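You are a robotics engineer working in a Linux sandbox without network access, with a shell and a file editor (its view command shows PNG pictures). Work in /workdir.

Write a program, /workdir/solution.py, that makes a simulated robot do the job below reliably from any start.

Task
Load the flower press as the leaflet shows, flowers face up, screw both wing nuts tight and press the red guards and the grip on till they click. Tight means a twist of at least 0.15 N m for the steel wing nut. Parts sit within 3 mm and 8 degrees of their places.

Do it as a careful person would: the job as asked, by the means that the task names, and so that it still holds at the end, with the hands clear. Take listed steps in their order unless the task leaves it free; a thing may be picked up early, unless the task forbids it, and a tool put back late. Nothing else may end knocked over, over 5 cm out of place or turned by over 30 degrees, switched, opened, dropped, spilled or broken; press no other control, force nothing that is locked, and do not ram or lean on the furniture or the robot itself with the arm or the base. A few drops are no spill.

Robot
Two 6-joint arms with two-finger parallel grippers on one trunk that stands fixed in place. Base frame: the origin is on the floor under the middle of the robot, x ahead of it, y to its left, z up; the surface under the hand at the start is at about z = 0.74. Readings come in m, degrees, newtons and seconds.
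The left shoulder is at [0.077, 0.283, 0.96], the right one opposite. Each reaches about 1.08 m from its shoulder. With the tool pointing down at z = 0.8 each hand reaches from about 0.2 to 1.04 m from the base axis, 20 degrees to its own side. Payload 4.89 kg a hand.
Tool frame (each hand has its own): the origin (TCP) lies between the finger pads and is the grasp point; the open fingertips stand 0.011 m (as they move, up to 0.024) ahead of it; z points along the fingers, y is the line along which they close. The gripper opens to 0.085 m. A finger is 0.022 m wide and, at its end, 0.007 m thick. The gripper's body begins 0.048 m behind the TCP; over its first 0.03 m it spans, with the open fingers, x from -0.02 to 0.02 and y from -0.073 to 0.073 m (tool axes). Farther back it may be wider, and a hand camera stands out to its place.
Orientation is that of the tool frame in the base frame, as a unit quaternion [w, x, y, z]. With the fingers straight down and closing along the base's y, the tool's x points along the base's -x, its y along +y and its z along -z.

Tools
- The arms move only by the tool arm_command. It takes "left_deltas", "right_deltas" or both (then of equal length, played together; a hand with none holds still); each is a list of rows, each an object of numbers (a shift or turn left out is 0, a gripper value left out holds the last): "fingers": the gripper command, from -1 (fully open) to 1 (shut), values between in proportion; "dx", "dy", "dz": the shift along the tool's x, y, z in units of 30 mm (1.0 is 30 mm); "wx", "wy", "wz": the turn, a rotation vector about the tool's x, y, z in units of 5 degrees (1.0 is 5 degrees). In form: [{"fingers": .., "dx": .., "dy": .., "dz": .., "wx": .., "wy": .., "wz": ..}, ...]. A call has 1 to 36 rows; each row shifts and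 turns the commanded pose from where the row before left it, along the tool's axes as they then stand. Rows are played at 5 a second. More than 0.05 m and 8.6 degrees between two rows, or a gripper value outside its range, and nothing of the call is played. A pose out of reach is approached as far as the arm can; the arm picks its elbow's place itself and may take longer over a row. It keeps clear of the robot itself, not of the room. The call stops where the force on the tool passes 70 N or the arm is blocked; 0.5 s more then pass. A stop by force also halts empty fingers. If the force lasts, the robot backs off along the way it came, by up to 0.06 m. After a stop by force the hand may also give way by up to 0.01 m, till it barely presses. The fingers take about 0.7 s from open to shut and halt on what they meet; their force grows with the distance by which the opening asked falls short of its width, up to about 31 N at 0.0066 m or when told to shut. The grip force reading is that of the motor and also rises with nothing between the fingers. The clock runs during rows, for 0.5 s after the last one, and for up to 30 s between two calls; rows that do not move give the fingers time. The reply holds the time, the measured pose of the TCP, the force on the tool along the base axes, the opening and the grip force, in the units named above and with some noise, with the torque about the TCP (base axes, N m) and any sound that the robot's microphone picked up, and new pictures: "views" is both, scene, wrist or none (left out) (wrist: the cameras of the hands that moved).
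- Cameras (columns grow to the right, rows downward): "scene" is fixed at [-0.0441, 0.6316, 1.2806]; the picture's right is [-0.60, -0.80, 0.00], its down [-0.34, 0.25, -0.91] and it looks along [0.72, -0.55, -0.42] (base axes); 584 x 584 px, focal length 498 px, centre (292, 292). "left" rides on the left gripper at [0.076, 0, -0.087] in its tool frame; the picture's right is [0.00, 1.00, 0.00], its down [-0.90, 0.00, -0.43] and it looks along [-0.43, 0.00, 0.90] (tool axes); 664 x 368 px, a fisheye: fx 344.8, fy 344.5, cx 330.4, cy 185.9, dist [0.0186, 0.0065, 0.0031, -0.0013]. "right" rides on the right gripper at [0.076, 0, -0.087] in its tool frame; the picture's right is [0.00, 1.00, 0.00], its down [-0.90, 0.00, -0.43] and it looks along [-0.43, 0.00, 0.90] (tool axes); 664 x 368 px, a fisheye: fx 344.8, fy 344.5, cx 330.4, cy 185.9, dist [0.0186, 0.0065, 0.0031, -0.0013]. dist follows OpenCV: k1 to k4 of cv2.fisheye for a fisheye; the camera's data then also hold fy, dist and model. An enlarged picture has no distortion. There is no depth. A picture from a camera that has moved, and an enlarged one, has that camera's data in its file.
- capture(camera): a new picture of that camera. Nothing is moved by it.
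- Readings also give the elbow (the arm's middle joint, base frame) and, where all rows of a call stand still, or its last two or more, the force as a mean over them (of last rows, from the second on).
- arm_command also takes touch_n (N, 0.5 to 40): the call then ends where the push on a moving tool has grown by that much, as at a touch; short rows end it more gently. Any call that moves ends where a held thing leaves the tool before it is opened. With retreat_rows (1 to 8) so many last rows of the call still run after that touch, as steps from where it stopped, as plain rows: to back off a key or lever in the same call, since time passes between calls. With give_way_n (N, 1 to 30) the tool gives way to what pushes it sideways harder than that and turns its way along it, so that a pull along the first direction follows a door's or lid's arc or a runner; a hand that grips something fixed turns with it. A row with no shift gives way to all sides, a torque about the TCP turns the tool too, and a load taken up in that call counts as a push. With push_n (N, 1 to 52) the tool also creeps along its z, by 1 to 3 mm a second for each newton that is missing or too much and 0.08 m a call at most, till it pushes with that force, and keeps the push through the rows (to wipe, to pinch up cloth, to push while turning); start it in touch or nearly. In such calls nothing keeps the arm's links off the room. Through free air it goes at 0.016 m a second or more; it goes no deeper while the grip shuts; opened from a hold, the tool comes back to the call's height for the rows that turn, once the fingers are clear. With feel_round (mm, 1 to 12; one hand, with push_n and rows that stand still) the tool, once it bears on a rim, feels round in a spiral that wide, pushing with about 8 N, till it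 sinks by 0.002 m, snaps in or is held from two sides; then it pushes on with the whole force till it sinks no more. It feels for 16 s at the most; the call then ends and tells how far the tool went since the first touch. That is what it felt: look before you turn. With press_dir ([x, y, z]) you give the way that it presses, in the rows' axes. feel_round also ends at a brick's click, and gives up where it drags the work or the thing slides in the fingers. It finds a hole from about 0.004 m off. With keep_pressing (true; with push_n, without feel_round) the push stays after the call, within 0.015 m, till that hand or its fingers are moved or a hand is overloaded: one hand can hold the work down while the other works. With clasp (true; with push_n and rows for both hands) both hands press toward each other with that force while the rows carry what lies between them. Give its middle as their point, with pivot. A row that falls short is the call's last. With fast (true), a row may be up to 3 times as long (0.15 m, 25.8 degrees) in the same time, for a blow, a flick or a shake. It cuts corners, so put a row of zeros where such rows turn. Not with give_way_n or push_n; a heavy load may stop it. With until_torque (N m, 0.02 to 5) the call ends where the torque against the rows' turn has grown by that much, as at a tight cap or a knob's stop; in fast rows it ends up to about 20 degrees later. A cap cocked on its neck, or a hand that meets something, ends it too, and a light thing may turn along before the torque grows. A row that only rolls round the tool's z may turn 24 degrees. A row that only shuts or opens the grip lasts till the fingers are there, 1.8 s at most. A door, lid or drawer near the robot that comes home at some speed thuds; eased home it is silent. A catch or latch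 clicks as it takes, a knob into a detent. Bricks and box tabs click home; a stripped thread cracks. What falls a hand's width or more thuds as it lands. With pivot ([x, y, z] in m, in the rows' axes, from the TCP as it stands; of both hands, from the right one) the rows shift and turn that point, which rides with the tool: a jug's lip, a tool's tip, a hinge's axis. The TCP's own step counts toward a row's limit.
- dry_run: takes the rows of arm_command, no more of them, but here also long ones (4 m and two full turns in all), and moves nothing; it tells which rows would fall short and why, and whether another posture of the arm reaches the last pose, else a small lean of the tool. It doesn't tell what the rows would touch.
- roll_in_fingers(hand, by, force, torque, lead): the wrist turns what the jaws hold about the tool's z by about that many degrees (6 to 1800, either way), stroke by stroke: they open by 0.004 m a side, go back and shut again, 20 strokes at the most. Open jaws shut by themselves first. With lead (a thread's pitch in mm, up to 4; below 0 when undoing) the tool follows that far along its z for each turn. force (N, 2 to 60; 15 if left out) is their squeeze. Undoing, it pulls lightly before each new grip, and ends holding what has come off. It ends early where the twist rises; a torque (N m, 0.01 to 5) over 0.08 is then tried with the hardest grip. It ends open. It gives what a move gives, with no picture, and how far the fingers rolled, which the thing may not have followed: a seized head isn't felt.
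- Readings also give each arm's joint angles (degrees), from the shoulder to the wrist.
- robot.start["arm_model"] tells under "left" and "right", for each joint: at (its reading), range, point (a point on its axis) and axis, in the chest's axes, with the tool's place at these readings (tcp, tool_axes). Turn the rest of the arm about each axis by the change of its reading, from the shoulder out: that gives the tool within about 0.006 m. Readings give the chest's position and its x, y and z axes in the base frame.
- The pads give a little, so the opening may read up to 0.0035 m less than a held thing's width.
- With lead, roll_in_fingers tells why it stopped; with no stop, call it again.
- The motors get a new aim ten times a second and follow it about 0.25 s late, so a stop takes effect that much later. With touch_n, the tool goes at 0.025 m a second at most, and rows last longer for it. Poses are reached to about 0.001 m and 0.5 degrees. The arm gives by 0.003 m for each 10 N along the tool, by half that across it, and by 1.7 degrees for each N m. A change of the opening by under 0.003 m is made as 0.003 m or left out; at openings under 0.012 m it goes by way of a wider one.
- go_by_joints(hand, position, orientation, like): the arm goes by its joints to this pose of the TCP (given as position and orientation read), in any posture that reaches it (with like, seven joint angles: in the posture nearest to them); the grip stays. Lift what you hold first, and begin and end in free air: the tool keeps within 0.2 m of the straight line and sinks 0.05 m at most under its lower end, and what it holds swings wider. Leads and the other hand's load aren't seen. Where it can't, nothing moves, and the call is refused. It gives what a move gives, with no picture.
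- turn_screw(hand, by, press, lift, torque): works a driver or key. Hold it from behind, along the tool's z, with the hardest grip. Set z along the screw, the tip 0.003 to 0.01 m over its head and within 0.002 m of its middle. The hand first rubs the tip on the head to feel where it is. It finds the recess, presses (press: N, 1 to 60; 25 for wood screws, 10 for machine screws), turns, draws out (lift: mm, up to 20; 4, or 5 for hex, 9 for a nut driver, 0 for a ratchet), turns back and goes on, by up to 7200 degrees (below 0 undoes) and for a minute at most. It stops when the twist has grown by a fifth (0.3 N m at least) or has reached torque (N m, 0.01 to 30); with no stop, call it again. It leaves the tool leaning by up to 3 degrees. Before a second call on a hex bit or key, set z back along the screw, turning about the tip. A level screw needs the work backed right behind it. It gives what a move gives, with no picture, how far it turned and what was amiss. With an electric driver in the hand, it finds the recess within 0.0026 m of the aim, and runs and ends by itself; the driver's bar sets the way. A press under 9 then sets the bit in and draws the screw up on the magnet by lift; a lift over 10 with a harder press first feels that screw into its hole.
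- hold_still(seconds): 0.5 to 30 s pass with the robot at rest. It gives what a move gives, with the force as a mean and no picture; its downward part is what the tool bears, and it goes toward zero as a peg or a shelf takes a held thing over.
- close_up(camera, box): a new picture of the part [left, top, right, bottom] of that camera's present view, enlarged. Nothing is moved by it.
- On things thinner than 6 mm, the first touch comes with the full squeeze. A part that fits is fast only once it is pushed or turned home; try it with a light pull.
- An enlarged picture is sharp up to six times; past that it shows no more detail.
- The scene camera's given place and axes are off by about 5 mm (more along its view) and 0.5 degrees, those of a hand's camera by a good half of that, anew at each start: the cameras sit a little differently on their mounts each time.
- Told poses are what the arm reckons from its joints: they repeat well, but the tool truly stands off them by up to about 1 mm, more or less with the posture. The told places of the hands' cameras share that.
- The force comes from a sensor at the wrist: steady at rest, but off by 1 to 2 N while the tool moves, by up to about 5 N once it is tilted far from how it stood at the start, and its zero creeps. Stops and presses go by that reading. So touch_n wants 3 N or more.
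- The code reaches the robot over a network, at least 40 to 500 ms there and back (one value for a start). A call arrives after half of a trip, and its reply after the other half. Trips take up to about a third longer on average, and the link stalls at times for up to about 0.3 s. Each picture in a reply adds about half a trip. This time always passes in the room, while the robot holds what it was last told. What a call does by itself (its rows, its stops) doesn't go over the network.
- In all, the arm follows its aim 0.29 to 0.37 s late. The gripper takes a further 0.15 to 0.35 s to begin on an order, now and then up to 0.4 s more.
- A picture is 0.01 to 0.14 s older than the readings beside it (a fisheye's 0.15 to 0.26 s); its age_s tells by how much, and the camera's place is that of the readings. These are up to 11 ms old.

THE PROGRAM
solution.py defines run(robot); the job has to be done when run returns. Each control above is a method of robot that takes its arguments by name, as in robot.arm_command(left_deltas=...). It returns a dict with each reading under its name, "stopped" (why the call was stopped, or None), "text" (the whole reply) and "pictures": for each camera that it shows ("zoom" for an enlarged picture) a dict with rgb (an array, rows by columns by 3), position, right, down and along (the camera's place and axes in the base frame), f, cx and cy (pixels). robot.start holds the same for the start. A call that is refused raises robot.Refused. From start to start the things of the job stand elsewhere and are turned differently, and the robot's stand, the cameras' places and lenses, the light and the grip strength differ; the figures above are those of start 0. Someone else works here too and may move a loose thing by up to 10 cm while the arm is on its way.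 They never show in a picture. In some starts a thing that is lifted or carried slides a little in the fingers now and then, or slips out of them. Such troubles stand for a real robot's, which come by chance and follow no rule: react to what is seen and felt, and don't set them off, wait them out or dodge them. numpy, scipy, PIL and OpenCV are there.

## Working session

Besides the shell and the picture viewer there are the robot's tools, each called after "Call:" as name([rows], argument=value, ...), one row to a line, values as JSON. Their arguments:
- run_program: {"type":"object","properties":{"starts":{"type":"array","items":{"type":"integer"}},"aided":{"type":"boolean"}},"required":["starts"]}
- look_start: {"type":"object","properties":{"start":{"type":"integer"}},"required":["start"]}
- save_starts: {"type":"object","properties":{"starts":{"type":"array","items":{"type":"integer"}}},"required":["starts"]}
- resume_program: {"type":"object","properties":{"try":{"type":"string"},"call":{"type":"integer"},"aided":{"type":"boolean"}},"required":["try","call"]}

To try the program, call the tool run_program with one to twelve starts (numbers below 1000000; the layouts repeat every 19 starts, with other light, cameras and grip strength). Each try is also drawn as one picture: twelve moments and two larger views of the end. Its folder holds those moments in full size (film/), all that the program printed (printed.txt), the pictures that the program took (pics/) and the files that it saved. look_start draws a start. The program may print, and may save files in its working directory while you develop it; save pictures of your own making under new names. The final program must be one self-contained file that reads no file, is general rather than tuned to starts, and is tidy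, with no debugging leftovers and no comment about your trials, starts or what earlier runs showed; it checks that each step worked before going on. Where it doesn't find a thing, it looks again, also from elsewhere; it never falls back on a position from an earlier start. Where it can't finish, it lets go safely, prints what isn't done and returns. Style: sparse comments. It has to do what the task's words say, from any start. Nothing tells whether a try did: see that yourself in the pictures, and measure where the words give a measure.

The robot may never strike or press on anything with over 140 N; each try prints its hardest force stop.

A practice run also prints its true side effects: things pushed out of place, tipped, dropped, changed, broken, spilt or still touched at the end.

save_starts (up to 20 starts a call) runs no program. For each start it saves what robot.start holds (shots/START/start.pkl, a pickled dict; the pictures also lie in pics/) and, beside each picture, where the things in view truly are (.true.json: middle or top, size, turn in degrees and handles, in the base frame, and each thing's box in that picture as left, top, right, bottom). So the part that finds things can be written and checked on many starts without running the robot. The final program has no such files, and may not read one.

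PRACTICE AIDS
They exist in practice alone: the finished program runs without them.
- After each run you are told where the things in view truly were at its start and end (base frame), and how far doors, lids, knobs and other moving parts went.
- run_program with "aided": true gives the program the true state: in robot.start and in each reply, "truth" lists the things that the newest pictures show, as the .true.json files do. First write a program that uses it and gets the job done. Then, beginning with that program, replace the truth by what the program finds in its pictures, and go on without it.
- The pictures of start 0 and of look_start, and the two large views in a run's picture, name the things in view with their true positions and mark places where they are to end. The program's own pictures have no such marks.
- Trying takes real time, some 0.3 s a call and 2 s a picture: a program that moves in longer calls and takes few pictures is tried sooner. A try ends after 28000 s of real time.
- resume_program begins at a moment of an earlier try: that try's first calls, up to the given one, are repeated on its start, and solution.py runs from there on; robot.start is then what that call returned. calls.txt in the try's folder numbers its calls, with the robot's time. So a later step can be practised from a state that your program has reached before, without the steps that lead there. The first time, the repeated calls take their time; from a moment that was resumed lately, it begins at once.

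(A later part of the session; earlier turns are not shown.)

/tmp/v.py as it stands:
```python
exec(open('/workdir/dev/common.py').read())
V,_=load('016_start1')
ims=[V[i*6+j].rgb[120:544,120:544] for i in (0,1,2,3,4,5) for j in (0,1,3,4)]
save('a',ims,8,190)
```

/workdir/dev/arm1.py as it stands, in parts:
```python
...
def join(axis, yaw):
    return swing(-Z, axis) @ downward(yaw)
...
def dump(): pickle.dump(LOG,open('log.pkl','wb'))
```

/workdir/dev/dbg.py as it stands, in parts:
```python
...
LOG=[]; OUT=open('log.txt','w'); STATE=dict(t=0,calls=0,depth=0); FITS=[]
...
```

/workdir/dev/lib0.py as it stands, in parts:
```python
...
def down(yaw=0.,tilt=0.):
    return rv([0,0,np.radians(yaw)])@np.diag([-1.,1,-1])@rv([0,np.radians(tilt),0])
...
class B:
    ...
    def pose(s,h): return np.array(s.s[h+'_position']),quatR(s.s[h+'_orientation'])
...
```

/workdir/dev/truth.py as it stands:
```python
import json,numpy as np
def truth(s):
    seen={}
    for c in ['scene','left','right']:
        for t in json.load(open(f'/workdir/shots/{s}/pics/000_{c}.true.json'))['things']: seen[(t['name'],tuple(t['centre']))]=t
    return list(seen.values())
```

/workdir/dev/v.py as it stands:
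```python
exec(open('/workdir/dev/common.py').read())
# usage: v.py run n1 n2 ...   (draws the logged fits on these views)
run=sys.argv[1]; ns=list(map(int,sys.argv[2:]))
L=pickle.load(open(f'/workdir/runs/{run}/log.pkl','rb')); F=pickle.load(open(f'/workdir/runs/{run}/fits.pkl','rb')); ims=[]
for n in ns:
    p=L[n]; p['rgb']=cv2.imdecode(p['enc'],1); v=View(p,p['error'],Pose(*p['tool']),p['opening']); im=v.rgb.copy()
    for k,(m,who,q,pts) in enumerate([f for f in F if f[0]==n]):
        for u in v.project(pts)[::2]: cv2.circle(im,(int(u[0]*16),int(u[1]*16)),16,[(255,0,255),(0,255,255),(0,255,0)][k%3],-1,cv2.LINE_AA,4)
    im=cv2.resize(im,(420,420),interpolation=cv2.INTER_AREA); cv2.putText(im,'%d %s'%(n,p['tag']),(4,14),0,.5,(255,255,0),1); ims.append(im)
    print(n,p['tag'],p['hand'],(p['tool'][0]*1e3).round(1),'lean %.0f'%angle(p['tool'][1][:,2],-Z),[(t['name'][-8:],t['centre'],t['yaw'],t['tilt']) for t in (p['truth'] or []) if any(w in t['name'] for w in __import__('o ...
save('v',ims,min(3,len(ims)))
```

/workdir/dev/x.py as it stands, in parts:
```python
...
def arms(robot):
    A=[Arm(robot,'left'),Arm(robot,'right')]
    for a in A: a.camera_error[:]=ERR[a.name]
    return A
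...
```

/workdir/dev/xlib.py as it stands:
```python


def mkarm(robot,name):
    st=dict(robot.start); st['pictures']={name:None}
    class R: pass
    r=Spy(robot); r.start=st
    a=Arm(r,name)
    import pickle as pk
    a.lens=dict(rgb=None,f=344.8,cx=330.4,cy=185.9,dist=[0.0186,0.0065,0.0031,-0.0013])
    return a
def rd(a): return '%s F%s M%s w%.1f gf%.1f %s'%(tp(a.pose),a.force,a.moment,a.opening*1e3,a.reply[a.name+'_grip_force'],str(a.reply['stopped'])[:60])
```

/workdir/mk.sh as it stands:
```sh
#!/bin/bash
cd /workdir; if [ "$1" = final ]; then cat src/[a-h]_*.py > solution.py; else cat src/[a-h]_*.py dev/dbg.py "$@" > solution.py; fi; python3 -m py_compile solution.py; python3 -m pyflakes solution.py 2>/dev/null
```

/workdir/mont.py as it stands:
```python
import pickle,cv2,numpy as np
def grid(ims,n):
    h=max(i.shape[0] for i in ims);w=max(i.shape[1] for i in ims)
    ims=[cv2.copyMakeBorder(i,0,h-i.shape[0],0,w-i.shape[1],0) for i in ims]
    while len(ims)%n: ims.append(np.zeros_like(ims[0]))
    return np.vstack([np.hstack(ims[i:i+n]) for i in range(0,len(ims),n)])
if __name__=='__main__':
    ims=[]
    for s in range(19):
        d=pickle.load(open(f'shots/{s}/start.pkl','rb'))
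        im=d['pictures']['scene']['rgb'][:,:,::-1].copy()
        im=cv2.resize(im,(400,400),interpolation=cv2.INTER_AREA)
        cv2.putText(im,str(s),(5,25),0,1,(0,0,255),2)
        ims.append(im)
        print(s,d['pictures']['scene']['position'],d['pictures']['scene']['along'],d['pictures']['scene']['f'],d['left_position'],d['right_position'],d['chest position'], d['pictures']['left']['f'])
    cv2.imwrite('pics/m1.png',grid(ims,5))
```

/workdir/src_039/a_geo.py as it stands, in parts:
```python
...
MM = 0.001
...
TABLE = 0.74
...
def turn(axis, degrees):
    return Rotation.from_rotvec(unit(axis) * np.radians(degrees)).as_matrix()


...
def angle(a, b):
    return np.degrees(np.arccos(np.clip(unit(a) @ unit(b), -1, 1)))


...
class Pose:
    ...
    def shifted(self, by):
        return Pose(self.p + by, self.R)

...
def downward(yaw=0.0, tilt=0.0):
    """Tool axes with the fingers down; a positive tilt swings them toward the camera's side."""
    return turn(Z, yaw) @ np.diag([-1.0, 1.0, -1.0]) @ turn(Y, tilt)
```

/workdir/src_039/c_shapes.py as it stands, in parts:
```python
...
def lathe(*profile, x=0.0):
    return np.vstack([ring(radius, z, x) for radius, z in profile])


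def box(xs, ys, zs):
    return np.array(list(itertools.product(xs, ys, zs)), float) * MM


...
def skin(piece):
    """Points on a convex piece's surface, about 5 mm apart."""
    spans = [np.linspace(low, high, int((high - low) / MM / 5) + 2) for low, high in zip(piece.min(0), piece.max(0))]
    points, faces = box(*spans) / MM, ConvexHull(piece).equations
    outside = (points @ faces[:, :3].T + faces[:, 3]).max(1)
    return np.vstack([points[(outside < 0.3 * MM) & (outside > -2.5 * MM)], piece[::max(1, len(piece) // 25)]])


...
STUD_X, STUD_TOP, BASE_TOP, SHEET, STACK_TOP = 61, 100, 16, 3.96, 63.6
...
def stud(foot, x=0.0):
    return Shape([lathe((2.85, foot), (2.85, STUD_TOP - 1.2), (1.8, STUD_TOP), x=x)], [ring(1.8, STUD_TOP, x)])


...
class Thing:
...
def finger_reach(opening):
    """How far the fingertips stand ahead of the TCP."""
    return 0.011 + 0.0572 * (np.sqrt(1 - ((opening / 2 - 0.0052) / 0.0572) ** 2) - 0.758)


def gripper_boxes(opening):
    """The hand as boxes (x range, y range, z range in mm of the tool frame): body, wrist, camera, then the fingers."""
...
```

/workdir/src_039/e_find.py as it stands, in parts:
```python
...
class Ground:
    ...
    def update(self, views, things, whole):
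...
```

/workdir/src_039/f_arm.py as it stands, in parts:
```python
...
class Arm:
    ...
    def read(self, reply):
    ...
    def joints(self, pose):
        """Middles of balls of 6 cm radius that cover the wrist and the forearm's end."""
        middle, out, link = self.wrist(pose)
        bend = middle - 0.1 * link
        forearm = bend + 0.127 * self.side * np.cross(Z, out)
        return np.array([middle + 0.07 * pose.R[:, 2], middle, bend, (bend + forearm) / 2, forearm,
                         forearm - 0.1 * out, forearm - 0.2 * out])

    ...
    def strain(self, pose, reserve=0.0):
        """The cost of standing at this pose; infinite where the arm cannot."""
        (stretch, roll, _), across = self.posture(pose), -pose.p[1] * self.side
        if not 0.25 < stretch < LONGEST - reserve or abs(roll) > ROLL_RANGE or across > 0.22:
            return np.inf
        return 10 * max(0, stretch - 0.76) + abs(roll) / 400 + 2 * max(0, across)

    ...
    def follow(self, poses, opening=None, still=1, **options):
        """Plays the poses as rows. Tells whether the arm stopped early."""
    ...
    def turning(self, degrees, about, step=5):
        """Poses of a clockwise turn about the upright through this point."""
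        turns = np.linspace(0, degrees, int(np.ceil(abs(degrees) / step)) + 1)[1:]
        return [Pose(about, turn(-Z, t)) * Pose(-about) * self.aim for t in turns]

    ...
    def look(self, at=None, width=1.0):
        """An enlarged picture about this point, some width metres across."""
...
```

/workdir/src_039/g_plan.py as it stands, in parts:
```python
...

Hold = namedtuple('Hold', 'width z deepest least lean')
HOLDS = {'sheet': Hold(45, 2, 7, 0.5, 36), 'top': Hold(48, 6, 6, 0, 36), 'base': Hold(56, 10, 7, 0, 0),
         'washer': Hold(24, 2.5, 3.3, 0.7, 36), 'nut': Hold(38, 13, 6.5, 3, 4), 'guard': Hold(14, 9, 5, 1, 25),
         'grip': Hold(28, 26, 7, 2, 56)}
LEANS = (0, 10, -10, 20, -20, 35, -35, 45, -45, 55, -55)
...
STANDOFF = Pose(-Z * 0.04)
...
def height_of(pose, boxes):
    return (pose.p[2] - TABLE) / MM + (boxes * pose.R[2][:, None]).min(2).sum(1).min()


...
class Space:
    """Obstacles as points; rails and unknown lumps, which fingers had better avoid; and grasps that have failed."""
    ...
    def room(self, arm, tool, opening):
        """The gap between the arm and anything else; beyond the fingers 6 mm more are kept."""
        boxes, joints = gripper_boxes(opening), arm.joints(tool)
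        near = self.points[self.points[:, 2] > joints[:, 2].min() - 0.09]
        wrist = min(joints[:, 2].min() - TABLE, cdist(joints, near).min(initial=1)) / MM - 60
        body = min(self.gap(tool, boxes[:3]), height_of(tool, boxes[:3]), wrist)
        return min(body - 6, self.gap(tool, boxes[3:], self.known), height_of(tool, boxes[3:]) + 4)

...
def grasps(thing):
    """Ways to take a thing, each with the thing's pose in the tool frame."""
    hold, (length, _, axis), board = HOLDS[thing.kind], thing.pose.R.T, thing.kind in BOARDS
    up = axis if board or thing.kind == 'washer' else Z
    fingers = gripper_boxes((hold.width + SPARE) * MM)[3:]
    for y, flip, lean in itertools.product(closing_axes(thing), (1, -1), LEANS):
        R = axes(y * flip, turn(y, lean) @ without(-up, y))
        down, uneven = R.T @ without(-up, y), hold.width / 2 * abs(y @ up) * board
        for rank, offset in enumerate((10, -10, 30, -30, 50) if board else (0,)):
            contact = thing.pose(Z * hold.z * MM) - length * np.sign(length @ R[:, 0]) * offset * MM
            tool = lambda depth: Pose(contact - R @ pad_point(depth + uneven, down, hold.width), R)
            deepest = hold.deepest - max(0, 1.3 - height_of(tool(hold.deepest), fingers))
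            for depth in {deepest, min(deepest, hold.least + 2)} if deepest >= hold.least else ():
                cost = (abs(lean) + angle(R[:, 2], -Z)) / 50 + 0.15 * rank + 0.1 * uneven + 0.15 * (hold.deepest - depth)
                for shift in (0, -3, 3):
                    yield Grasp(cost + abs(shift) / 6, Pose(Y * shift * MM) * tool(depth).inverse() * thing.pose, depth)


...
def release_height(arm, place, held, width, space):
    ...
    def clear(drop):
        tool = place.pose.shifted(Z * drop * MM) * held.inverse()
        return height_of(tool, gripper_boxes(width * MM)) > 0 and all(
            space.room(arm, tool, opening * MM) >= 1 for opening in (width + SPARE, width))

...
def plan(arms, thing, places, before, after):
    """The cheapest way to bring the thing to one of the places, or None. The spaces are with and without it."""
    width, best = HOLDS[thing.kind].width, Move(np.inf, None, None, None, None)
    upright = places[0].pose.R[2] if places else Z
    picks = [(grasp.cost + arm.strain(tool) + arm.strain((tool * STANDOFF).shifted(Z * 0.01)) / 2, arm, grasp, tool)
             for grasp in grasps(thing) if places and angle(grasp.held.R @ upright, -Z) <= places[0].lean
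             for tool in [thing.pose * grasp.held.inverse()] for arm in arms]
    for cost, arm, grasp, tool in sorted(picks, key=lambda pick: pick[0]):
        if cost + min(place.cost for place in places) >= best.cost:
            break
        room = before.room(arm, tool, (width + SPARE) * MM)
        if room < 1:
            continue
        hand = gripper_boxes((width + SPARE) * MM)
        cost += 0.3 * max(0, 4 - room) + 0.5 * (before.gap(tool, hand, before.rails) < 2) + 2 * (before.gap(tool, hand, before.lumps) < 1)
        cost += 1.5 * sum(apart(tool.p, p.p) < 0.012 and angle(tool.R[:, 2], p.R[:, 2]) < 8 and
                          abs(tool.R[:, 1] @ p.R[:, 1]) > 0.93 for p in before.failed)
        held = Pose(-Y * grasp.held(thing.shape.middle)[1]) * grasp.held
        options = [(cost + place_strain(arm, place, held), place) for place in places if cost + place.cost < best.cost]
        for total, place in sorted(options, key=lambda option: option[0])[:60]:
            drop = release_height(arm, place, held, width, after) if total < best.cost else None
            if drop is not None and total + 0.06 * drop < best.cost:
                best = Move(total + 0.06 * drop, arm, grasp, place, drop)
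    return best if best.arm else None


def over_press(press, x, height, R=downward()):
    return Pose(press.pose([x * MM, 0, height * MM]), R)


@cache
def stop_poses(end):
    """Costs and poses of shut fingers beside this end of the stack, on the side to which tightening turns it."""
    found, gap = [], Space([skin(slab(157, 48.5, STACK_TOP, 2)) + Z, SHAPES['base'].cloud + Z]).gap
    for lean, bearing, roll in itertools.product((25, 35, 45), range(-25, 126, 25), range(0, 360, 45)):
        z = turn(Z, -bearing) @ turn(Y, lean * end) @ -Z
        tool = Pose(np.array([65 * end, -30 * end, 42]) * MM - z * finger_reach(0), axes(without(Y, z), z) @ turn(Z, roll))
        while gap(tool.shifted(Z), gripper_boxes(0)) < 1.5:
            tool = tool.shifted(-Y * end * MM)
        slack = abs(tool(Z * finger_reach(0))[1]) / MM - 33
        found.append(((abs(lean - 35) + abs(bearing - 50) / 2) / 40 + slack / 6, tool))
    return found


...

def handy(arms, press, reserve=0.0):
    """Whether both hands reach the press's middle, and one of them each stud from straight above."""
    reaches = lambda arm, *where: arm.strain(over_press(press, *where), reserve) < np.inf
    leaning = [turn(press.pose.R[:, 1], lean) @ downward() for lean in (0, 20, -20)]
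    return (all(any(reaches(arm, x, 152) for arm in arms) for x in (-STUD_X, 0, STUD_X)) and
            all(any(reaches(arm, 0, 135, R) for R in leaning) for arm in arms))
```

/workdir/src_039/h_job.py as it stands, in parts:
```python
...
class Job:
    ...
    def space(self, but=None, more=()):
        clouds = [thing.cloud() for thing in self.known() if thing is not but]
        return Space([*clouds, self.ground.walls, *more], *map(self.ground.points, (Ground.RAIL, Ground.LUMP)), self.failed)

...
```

View /workdir/pics/v.png

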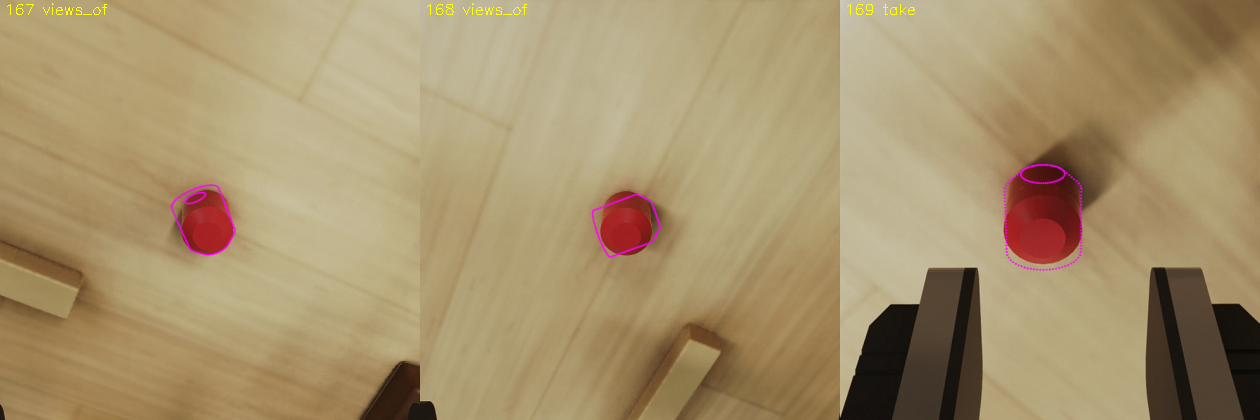

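```bash
cd /workdir; grep -n 'heard' runs/039_start11/log.txt runs/039_start14/log.txt | sed 's/F \[.*w 0/ w 0/' | cut -c1-330; grep '#775' runs/039_start11/log.txt | cut -c100-500;  tail -32 runs/039_start14/log.txt | grep -v '~' | cut -c1-250
```

```text
runs/039_start11/log.txt:443:1644.2 #708   . r {'push_n': 22} [690.2 -20.7 871. ]  w 0.0 heard: snap
runs/039_start11/log.txt:460:1694.5 #735    . r {'push_n': 8, 'feel_round': 3} [810.9 -14.4 860. ]  w 0.0135 the right tool went since the first touch: [-0.0004, -0.0043, -0.0011] heard: snap stopped in row 6 (right hand): it sank and bears again, or is held from two sides; the commanded pose is now the measured one
runs/039_start14/log.txt:641:2374.6 #1036   . r {'push_n': 32} [796.4 -52.  872. ]  w 0.0 heard: snap
runs/039_start14/log.txt:691:2500.2 #1100   . r {'push_n': 12} [744.7 -20.  852.6]  w 0.0 heard: snap
19, -0.21] w 0.0277 the left tool went since the first touch: [0.0001, -0.0002, -0.0081] stopped in row 6 (left hand): it sank and bears again, or is held from two sides; the commanded pose is now the measured one
2441.3 #1072    = press (745.2 -20.5 742.1 y147.8 t0.0)
2441.3 #1072   = see_part guard(61.6 -0.2 92.7 y-5.6 t0.7) q0.67
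2441.3 #1072  = press_home True
2441.3 #1072  > load grip@0,58
2450.4 #1076   = inspect True grip(536.3 67.2 755.2 y93.3 t90.1) q0.70
2450.4 #1076   > take grip(536.3 67.2 755.2 y93.3 t90.1) q0.70 Move[right c1.8 d7.0 drop0 to(745.2 -20.5 799.7 y132.8 t0.0)]
2466.6 #1082   = took grip(15.1 -0.1 35.5 y89.9 t125.2) q0.70 tool (569.8 68.9 775.4 y3 t35.1) w 0.0281
2466.6 #1082   > put_on grip@0,58 Move[right c1.8 d7.0 drop0 to(745.2 -20.5 799.7 y132.8 t0.0)]
2481.1 #1091    = release grip(743.8 -21.7 797.7 y133.6 t0.4) q0.70 rel (0.3 -0.3 55.2 y-15.1 t0.4) tool (728.7 -36.8 830.7 y43 t55.9)
2481.1 #1091  = load False
2481.1 #1091  > load grip@0,58
2490.0 #1096    = press (744.9 -21.7 744.2 y147.7 t0.0)
2490.0 #1096   = see_part grip(0.2 0.1 51.9 y-18.7 t1.2) q0.67
2490.0 #1096  = load True
2490.0 #1096  > press_home grip@0,58 0
2498.2 #1099   . r {'touch_n': 4} [744.4 -20.4 853.9] F [0.4, 1.3, 2.6] M [-0.15, 0.06, 0.0] w 0.0 stopped in row 13 (right hand): the force on the tool changed by as much as was asked; the commanded pose now lies on the row's line, as far along as 
2500.2 #1100   . r {'push_n': 12} [744.7 -20.  852.6] F [-1.6, -0.2, 9.8] M [-0.08, 0.09, 0.01] w 0.0 heard: snap
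2512.3 #1108    = press (744.9 -21.8 744.3 y147.6 t0.0)
2512.3 #1108   = see_part grip(1.0 -0.3 50.7 y-2.4 t0.6) q0.67
2512.3 #1108  = press_home True
2512.3 #1108  > withdraw
2512.3 #1108   > recover
```

```bash
cd /workdir; grep 'fit_press\|= press (' runs/039_start14/log.txt | tail -22 | cut -c1-130; grep 'fit_press' runs/039_start14/log.txt | tail -2 | head -1 | sed 's/.*fit \[\(.*\)\] q.*/\1/; s/v//g; s/,/ /g' > /tmp/n; T=base python3 dev/v.py 039_start14 $(cat /tmp/n)
```

```text
1912.0 #848    ~ fit_press fit [v229] q0.74 d [ 0.33 -0.4   0.45] rot [-0.  -0.  -0.1]
1940.8 #862     ~ fit_press fit [v231,v232] q0.64 d [ 0.15 -0.64 -0.24] rot [-0.   0.  -0.1]
1940.8 #862    = press (743.0 -25.4 741.4 y158.7 t0.0)
1955.7 #868   ~ fit_press fit [v233] q0.68 d [-0.19  1.23 -0.45] rot [ 0.  -0.  -0.3]
2272.2 #993     ~ fit_press fit [v234,v235] q0.25 d [-0.47  0.05  0.3 ] rot [-0.   0.  -1.3]
2298.2 #1003     ~ fit_press fit [v239,v240] q0.65 d [-0.28 -0.71  0.97] rot [-0.  -0.   0.3]
2298.2 #1003    = press (744.2 -21.1 741.1 y148.2 t0.0)
2321.6 #1014    ~ fit_press fit [v244] q0.69 d [0.13 0.41 0.09] rot [-0.   0.  -0.3]
2360.5 #1030     ~ fit_press fit [v246,v247] q0.73 d [-0.08 -0.55  1.22] rot [ 0.   0.  -0.2]
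2360.5 #1030    = press (744.3 -21.3 742.4 y147.6 t0.0)
2386.8 #1044     ~ fit_press fit [v248,v249] q0.62 d [ 0.22 -0.1   0.43] rot [-0.   0.   0.4]
2386.8 #1044    = press (744.5 -21.4 742.8 y148.1 t0.0)
2416.7 #1057    ~ fit_press fit [v253] q0.51 d [ 0.55  1.06 -0.27] rot [-0.  -0.  -0.3]
2432.4 #1068     ~ fit_press fit [v255,v256] q0.70 d [ 0.02 -0.15 -0.25] rot [ 0. -0.  0.]
2432.4 #1068    = press (745.1 -20.5 742.3 y147.8 t0.0)
2441.3 #1072     ~ fit_press fit [v257,v258] q0.67 d [ 0.08  0.02 -0.17] rot [ 0. -0. -0.]
2441.3 #1072    = press (745.2 -20.5 742.1 y147.8 t0.0)
2472.0 #1084    ~ fit_press fit [v262] q0.89 d [-1.2  -1.7   0.36] rot [-0.  -0.   0.9]
2490.0 #1096     ~ fit_press fit [v264,v265] q0.74 d [0.92 0.41 1.67] rot [-0.  0. -1.]
2490.0 #1096    = press (744.9 -21.7 744.2 y147.7 t0.0)
2512.3 #1108     ~ fit_press fit [v266,v267] q0.74 d [ 0.07 -0.02  0.1 ] rot [-0. -0. -0.]
2512.3 #1108    = press (744.9 -21.8 744.3 y147.6 t0.0)
264 views_of right [737.7 -25.2 949.9] lean 6 [('ess base', [0.744, -0.02, 0.79], 148.0, 0)]
265 views_of right [740.7 -15.7 950.5] lean 6 [('ess base', [0.744, -0.02, 0.79], 148.0, 0)]
```

View /workdir/pics/v.png

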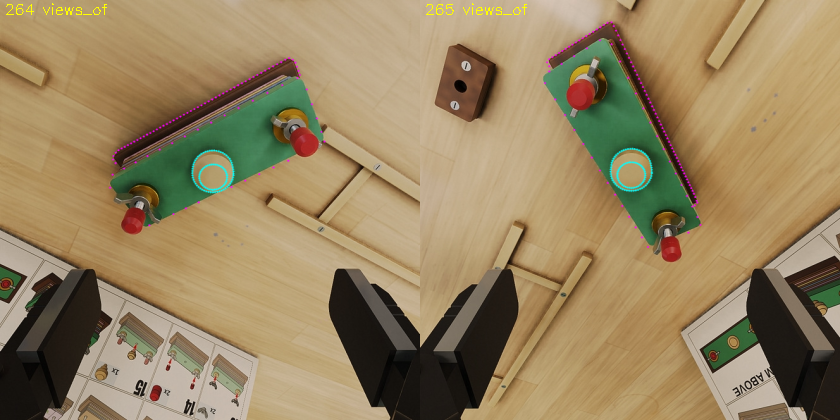

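```bash
cd /workdir
python3 - <<'E'
import re
def sub(f,a,b,n=1):
    s=open(f).read(); assert s.count(a)>=1,(f,a); open(f,'w').write(s.replace(a,b) if n==0 else s.replace(a,b,n))
g='src/g_plan.py'
sub(g,"""Hold = namedtuple('Hold', 'width z deepest least lean')
HOLDS = {'sheet': Hold(45, 2, 7, 0.5, 36), 'top': Hold(48, 6, 6, 0, 36), 'base': Hold(56, 10, 7, 0, 0),
         'washer': Hold(24, 2.5, 3.3, 0.7, 36), 'nut': Hold(38, 13, 6.5, 3, 4), 'guard': Hold(14, 9, 5, 1, 25),
         'grip': Hold(28, 26, 7, 2, 56)}""",
"""Hold = namedtuple('Hold', 'width z deepest least lean drop')
HOLDS = {'sheet': Hold(45, 2, 7, 0.5, 36, 25), 'top': Hold(48, 6, 6, 0, 36, 25), 'base': Hold(56, 10, 7, 0, 0, 0),
         'washer': Hold(24, 2.5, 5.5, 0.7, 36, 7), 'nut': Hold(38, 13, 7, 3, 4, 3), 'guard': Hold(14, 9, 5, 1, 25, 3),
         'grip': Hold(28, 26, 7, 2, 56, 3)}""")
sub(g,"max(0, 1.3 - height_of(tool(hold.deepest), fingers))","max(0, 0.7 - height_of(tool(hold.deepest), fingers))")
sub(g,"min(deepest, hold.least + 2)}","min(deepest, hold.least + 2.7)}")
sub(g,"0.15 * (hold.deepest - depth)","0.2 * (hold.deepest - depth)")
sub(g,"0.5 * (before.gap(tool, hand, before.rails) < 2)","0.3 * (before.gap(tool, hand, before.rails) < 2)")
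sub(g,"return height_of(tool, gripper_boxes(width * MM)) > 0 and all(","return height_of(tool, gripper_boxes(width * MM)) > 0 and all(")
s=open(g).read()
a=s.index('@cache\ndef stop_poses'); b=s.index('def handy')
s=s[:a]+'''@cache
def hold_downs(end):
    """Costs and poses of shut fingers that press on the top board, clear of the nut at this end."""
    x, found = end * STUD_X, []
    fittings = Space([skin(lathe((12, STACK_TOP), (20, 80), (20, 94), x=x)), skin(stud(STACK_TOP, x).points)])
    tips = box((-11, 11), (-7.5, 7.5), (finger_reach(0) / MM,))
    for side, lean, bearing, roll in itertools.product((-1, 1), (30, 42, 54), (45, 65, 85, 105), range(0, 360, 45)):
        R = turn(Z, 90 * (1 - end) + side * end * bearing) @ downward(0, lean) @ turn(Z, roll)
        corners = tips @ R.T
        lowest = corners[corners[:, 2] < corners[:, 2].min() + MM].mean(0)
        for along in range(45, 15, -4):
            tool = Pose(np.array([end * along, side * 15, STACK_TOP]) * MM - lowest, R)
            if fittings.gap(tool.shifted(Z), gripper_boxes(0)) < 0:
                continue
    return found


def teams(arms, press, x, space, reserve=0.0):
    """Ways to tighten the nut at x, best first: the turning arm, the other arm and where that holds the press down."""
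    found, low, high = [], over_press(press, x, 95), over_press(press, x, 140)
    rings = [(56, z) for z in range(70, 340, 10)] + [(100, z) for z in range(163, 215, 10)]
    swept = Space([lathe(*rings) + press.pose([x * MM, 0, 0])])
    for (cost, hold), (worker, helper) in itertools.product(hold_downs(-np.sign(x)), (arms, arms[::-1])):
        hold = press.pose * hold
        cost += worker.strain(high, reserve) + helper.strain(hold, reserve) + helper.strain(hold * STANDOFF, reserve)
        if cost < np.inf:
            gap = min(cdist(helper.joints(hold), worker.joints(low)).min() / MM - 120, 2 * swept.room(helper, hold, 0) + 20)
            found += [(cost + max(0, 60 - gap) / 15, worker, helper, hold)] * bool(gap > 30)
    return (team[1:] for team in sorted(found, key=lambda team: team[0]) if space.room(team[2], team[3], 0) >= 1)


'''+s[b:]
s=s.replace('''            if fittings.gap(tool.shifted(Z), gripper_boxes(0)) < 0:
                continue
''','''            if fittings.gap(tool, gripper_boxes(0)) > 5:
                found.append((lean / 60 + (45 - along) / 40 + 0.15 * (roll % 180 > 0), tool))
                break
''').replace("fittings = Space([skin(lathe((12, STACK_TOP), (20, 80), (20, 94), x=x)), skin(stud(STACK_TOP, x).points)])",
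"fittings = Space([skin(lathe((12, STACK_TOP), (20, 80), (20, 94), (3, STUD_TOP), x=x)) + Z * TABLE])").replace("fittings.gap(tool, gripper","fittings.gap(tool.shifted(Z * TABLE), gripper")
open(g,'w').write(s)
E
cat > /tmp/t.py <<'E'
exec(open('/workdir/dev/common.py').read())
for end in (1,-1):
    H=hold_downs(end); print(len(H))
    for c,t in H[::23]: print(round(c,2),(t.p*1e3).round(),t.R[:,2].round(2),(t(box((-11,11),(-7.5,7.5),(finger_reach(0)/MM,)))*1e3).min(0).round())
E
python3 /tmp/t.py
```

```text
148
1.25 [ 25. -19.  89.] [-0.35  0.35 -0.87] [  4. -23.  64.]
1.25 [ 18. -15.  91.] [ 0.13  0.48 -0.87] [  9. -15.  64.]
1.35 [ 22. -26.  87.] [ 0.17  0.65 -0.74] [ 14. -18.  64.]
1.55 [ 19. -26.  89.] [ 0.21  0.78 -0.59] [ 12. -15.  64.]
1.25 [19. 21. 89.] [ 0.13 -0.48 -0.87] [10. -0. 64.]
1.45 [17. 21. 91.] [ 0.17 -0.65 -0.74] [ 9. -5. 64.]
1.55 [26. 30. 84.] [-0.07 -0.81 -0.59] [13.  5. 64.]
148
1.15 [-24. -17.  91.] [ 0.35  0.35 -0.87] [-26. -16.  64.]
1.25 [-23. -17.  91.] [-0.13  0.48 -0.87] [-40. -15.  64.]
1.35 [-22. -26.  87.] [-0.17  0.65 -0.74] [-39. -18.  64.]
1.65 [-20. -27.  89.] [-0.21  0.78 -0.59] [-38. -15.  64.]
1.25 [-19.  21.  89.] [-0.13 -0.48 -0.87] [-35.  -0.  64.]
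1.45 [-22.  22.  91.] [-0.17 -0.65 -0.74] [-39.  -2.  64.]
1.45 [-30.  30.  84.] [ 0.07 -0.81 -0.59] [-40.   5.  64.]
```

```bash
cd /workdir; cat > dev/t16.py <<'E'
exec(open('/workdir/dev/common.py').read())
class Fake:
    start={'pictures':{'left':{},'right':{}}}
    for n,y in (('left',.5),('right',-.5)): start.update({n+'_orientation':[0,0,1,0],n+'_position':[.5,y,1.],n+'_contact_force':[0]*3,n+'_moment':[0]*3,n+'_grip_width':.085})
j=Job(Fake); sp=Space([np.array([[5,5,5.]])])
def show(p):
    o=[]
    for x in (-61,61):
        T=list(teams(j.arms,p,x,sp))
        o.append('%3d %s'%(len(T),'%s l%.0f'%(T[0][0].name[0],angle(T[0][2].R[:,2],-Z)) if T else '     '))
    return ' '.join(o)
for s in range(19):
    b=[t for t in truth(s) if 'base' in t['name']][0]; p=Thing('base',Pose([*b['centre'][:2],.74],turn(Z,b['yaw'])))
    print(s,b['centre'][:2],b['yaw'],'handy',handy(j.arms,p),show(p))
for yaw in (0,30,60,90):
    print(yaw,[ (x,show(Thing('base',Pose([x,0,.74],turn(Z,yaw))))) for x in (.7,.75,.78,.81)])
E
python3 dev/t16.py; cp src/g_plan.py /tmp/g_new.py; cp src_039/g_plan.py src/g_plan.py; python3 dev/t16.py | cut -c1-60; cp /tmp/g_new.py src/g_plan.py
```

```text
0 [0.792, 0.044] -125.0 handy True   7 l l54   2 r l54
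1 [0.796, 0.019] -13.0 handy False   1 l l54   5 l l54
2 [0.86, 0.047] -159.0 handy False   0         1 r l54
3 [0.682, 0.045] 84.0 handy True   7 r l54   6 l l54
4 [0.84, -0.022] 22.0 handy False   1 r l54   0      
5 [0.858, -0.018] -24.0 handy False   1 l l54   0      
6 [0.764, 0.006] 76.0 handy True   4 r l54   6 l l54
7 [0.862, 0.042] 3.0 handy False   0         0      
8 [0.733, 0.004] -38.0 handy True   3 l l54  13 r l54
9 [0.825, 0.106] -66.0 handy False   4 l l54   3 l l54
10 [0.896, 0.042] 155.0 handy False   0         2 l l54
11 [0.749, -0.022] 18.0 handy True   3 r l54   8 r l54
12 [0.805, -0.109] 18.0 handy True   1 r l54   3 r l54
13 [0.821, 0.037] -174.0 handy False   0         0      
14 [0.777, -0.021] 176.0 handy True   8 r l54   0      
15 [0.761, 0.007] 45.0 handy True   3 r l54   8 l l54
16 [0.736, 0.006] 157.0 handy True  11 r l54   4 l l54
17 [0.89, -0.049] -90.0 handy False   0         5 r l54
18 [0.735, 0.05] -138.0 handy True  11 l l54   2 r l54
0 [(0.7, '  4 l l54  10 l l54'), (0.75, '  0        10 l l54'), (0.78, '  0        10 l l54'), (0.81, '  0         0      ')]
30 [(0.7, '  4 r l54   9 l l54'), (0.75, '  4 r l54   9 l l54'), (0.78, '  4 r l54   9 l l54'), (0.81, '  4 r l54   6 l l54')]
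60 [(0.7, '  4 r l54   9 l l54'), (0.75, '  4 r l54   9 l l54'), (0.78, '  4 r l54   9 l l54'), (0.81, '  4 r l54   5 l l54')]
90 [(0.7, '  7 r l54   7 l l54'), (0.75, '  4 r l54   5 l l54'), (0.78, '  4 r l54   5 l l54'), (0.81, '  4 r l54   5 l l54')]
0 [0.792, 0.044] -125.0 handy True  98 l l45  19 r l35
1 [0.796, 0.019] -13.0 handy False  37 l l45  20 l l45
2 [0.86, 0.047] -159.0 handy False   0         0      
3 [0.682, 0.045] 84.0 handy True  80 r l35 112 l l45
4 [0.84, -0.022] 22.0 handy False   0         0      
5 [0.858, -0.018] -24.0 handy False  31 l l45   0      
6 [0.764, 0.006] 76.0 handy True  47 r l35 115 l l45
7 [0.862, 0.042] 3.0 handy False   8 l l45   0      
8 [0.733, 0.004] -38.0 handy True  71 l l35  96 r l35
9 [0.825, 0.106] -66.0 handy False  77 l l35   0      
10 [0.896, 0.042] 155.0 handy False   0        20 l l45
11 [0.749, -0.022] 18.0 handy True  14 l l35 159 r l45
12 [0.805, -0.109] 18.0 handy True   8 l l45  82 r l45
13 [0.821, 0.037] -174.0 handy False   0         8 l l45
14 [0.777, -0.021] 176.0 handy True 128 r l45  26 l l45
15 [0.761, 0.007] 45.0 handy True  17 r l25 139 l l45
16 [0.736, 0.006] 157.0 handy True 118 r l45  60 l l35
17 [0.89, -0.049] -90.0 handy False   0        33 r l35
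18 [0.735, 0.05] -138.0 handy True 153 l l45  23 r l25
0 [(0.7, ' 44 l l35 145 r l45'), (0.75, ' 27 l l45 139 r l45
30 [(0.7, ' 32 l l45 175 l l45'), (0.75, ' 13 l l45 169 l l4
60 [(0.7, ' 48 r l35 129 l l45'), (0.75, ' 40 r l35 123 l l4
90 [(0.7, ' 75 r l35 104 l l35'), (0.75, ' 65 r l35 104 l l3
```

```bash
cd /workdir; cat >> dev/xlib.py <<'E'
def tr(robot,box=(200,200,230,230)):
    r=robot.close_up(camera='scene',box=list(box))
    return [(t['name'][-4:],t['centre'],t['yaw']) for t in r['truth'] if 'base' in t['name'] or 'nut' in t['name'] and t['centre'][2]>.8]
E
cat > dev/x3.py <<'E'
def run(robot):
    a=mkarm(robot,'right'); h=mkarm(robot,'left'); ax=a.pose.p.copy()
    print('helper',rd(h)); print(rd(a))
    def show(tag):
        v=a.look(np.array([*ax[:2],.815]),0.16); h.read(a.reply) if 'left_position' in a.reply else 0
        print(tag,rd(a),'| H',h.force,[(t['name'][-4:],t['centre'],t['yaw']) for t in LOG[-1]['truth'] if 'base' in t['name'] or 'nut' in t['name'] and t['centre'][2]>.8])
    show('start')
    a.follow(a.turning(180,ax),until_torque=0.25); show('ut')
    for i in range(6):
        a.follow(a.turning(1,ax),still=3); show('step')
    pickle.dump(LOG,open('log.pkl','wb')); pickle.dump([],open('fits.pkl','wb'))
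E
./mk.sh dev/xlib.py dev/x3.py
```

```text
(no output)
```

Call:
resume_program(try="039_start14", call=717, aided=true)

```text
start 14: the program ran to its end; ended at 1532 s after 15 calls; force stops 7, the hardest at 84 N; side effects: none; picture: runs/042_start14/film.png
truly, at the start (base frame, m): flower press base middle [0.777, -0.021, 0.79], turned 176.0 degrees; corrugated divider middle [0.739, 0.077, 0.752], turned -2.0 degrees; flower blotter middle [0.73, -0.403, 0.752], turned -2.0 degrees; corrugated divider middle [0.73, 0.16, 0.752], turned 0.0 degrees; flower blotter middle [0.729, -0.27, 0.752], turned 0.0 degrees; corrugated divider middle [0.704, 0.225, 0.752], turned 0.0 degrees; flower blotter middle [0.722, -0.338, 0.752], turned 1.0 degrees; corrugated divider middle [0.653, 0.293, 0.751], turned -3.0 degrees; flower blotter middle [0.71, -0.502, 0.752], turned 2.0 degrees; corrugated divider middle [0.75, 0.394, 0.752], turned -16.0 degrees; flower press top middle [0.819, -0.181, 0.753], turned -15.0 degrees; thick washer middle [0.594, 0.196, 0.742], turned -80.0 degrees; thick washer middle [0.596, 0.37, 0.75], turned -95.0 degrees; steel wing nut middle [0.581, -0.528, 0.747], turned 53.0 degrees; steel wing nut middle [0.569, -0.468, 0.747], turned 2.0 degrees; stud guard middle [0.868, 0.174, 0.748], turned 22.0 degrees
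truly, at the end (base frame, m): flower press base middle [0.775, -0.028, 0.79], turned -179.0 degrees; corrugated divider middle [0.775, -0.027, 0.758], turned 1.0 degrees; flower blotter middle [0.776, -0.028, 0.762], turned 1.0 degrees; corrugated divider middle [0.775, -0.027, 0.766], turned 1.0 degrees; flower blotter middle [0.776, -0.028, 0.77], turned 1.0 degrees; corrugated divider middle [0.775, -0.028, 0.781], turned 0.0 degrees; flower blotter middle [0.775, -0.028, 0.777], turned 1.0 degrees; corrugated divider middle [0.775, -0.028, 0.773], turned 0.0 degrees; flower blotter middle [0.776, -0.028, 0.785], turned 1.0 degrees; corrugated divider middle [0.775, -0.028, 0.789], turned 1.0 degrees; flower press top middle [0.776, -0.028, 0.797], turned 2.0 degrees; thick washer middle [0.836, -0.027, 0.806], turned -78.0 degrees; thick washer middle [0.693, 0.086, 0.752], turned -47.0 degrees; steel wing nut middle [0.579, -0.459, 0.747], turned 2.0 degrees; stud guard middle [0.868, 0.174, 0.748], turned 22.0 degrees; stud guard middle [0.683, -0.101, 0.748], turned -66.0 degrees
helper (680.9 115.7 771.0 y-4 t44.2) F[-0.5, -0.9, 6.4] M[0.01, 0.12, -0.13] w0.0 gf23.2 None
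(787.3 -263.6 778.4 y91 t47.6) F[4.0, 0.5, 1.5] M[-0.15, 0.3, 0.36] w18.1 gf0.1 None
start (787.4 -265.3 778.1 y91 t47.6) F[4.0, 0.5, 1.5] M[-0.15, 0.3, 0.36] w18.1 gf0.1 None | H [-0.5, -0.9, 6.4] [('base', [0.775, -0.028, 0.79], -179.0)]
ut (787.9 -261.6 778.1 y-80 t47.7) F[-2.5, 2.4, 1.8] M[-0.08, -0.14, 0.0] w18.1 gf0.1 stopped in row 35 (right hand): the torque grew by the amoun | H [0.7, -1.1, 2.0] [('base', [0.775, -0.028, 0.79], -179.0)]
step (788.2 -261.6 778.0 y-81 t47.7) F[-2.5, 2.0, 1.6] M[-0.06, -0.17, 0.03] w18.1 gf0.1 None | H [0.8, -1.0, 1.3] [('base', [0.775, -0.028, 0.79], -179.0)]
step (788.2 -261.5 777.6 y-82 t47.6) F[-2.9, 2.0, 2.3] M[0.0, -0.14, 0.07] w18.1 gf0.0 None | H [0.9, -0.9, 1.2] [('base', [0.775, -0.028, 0.79], -179.0)]
step (788.4 -261.3 777.5 y-83 t47.5) F[-3.0, 2.5, 1.7] M[-0.08, -0.2, 0.02] w18.1 gf0.1 None | H [0.8, -0.8, 0.9] [('base', [0.775, -0.028, 0.79], -179.0)]
step (787.6 -261.2 777.7 y-84 t47.6) F[-2.5, 2.8, 2.2] M[-0.07, -0.13, -0.01] w18.1 gf0.0 None | H [0.9, -0.6, 0.9] [('base', [0.775, -0.028, 0.79], -179.0)]
step (787.5 -261.1 777.8 y-85 t47.7) F[-3.5, 2.6, 2.6] M[-0.04, -0.18, 0.09] w18.1 gf0.1 None | H [0.4, -1.0, 1.0] [('base', [0.775, -0.028, 0.79], -179.0)]
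step (787.8 -261.1 777.9 y-86 t47.7) F[-2.5, 2.4, 2.5] M[-0.02, -0.09, 0.02] w18.1 gf0.0 None | H [0.4, -0.5, 1.5] [('base', [0.775, -0.028, 0.79], -179.0)]
```

```bash
cd /workdir; ls; wc -l src/*.py; cat mk.sh
```

```text
__pycache__
data
dev
mk.sh
mont.py
pics
runs
shots
solution.py
src
src_039
start0
tt.py
   82 src/a_geo.py
   36 src/b_cam.py
  122 src/c_shapes.py
  152 src/d_fit.py
  342 src/e_find.py
  180 src/f_arm.py
  190 src/g_plan.py
  570 src/h_job.py
 1674 total
#!/bin/bash
cd /workdir; if [ "$1" = final ]; then cat src/[a-h]_*.py > solution.py; else cat src/[a-h]_*.py dev/dbg.py "$@" > solution.py; fi; python3 -m py_compile solution.py; python3 -m pyflakes solution.py 2>/dev/null
```

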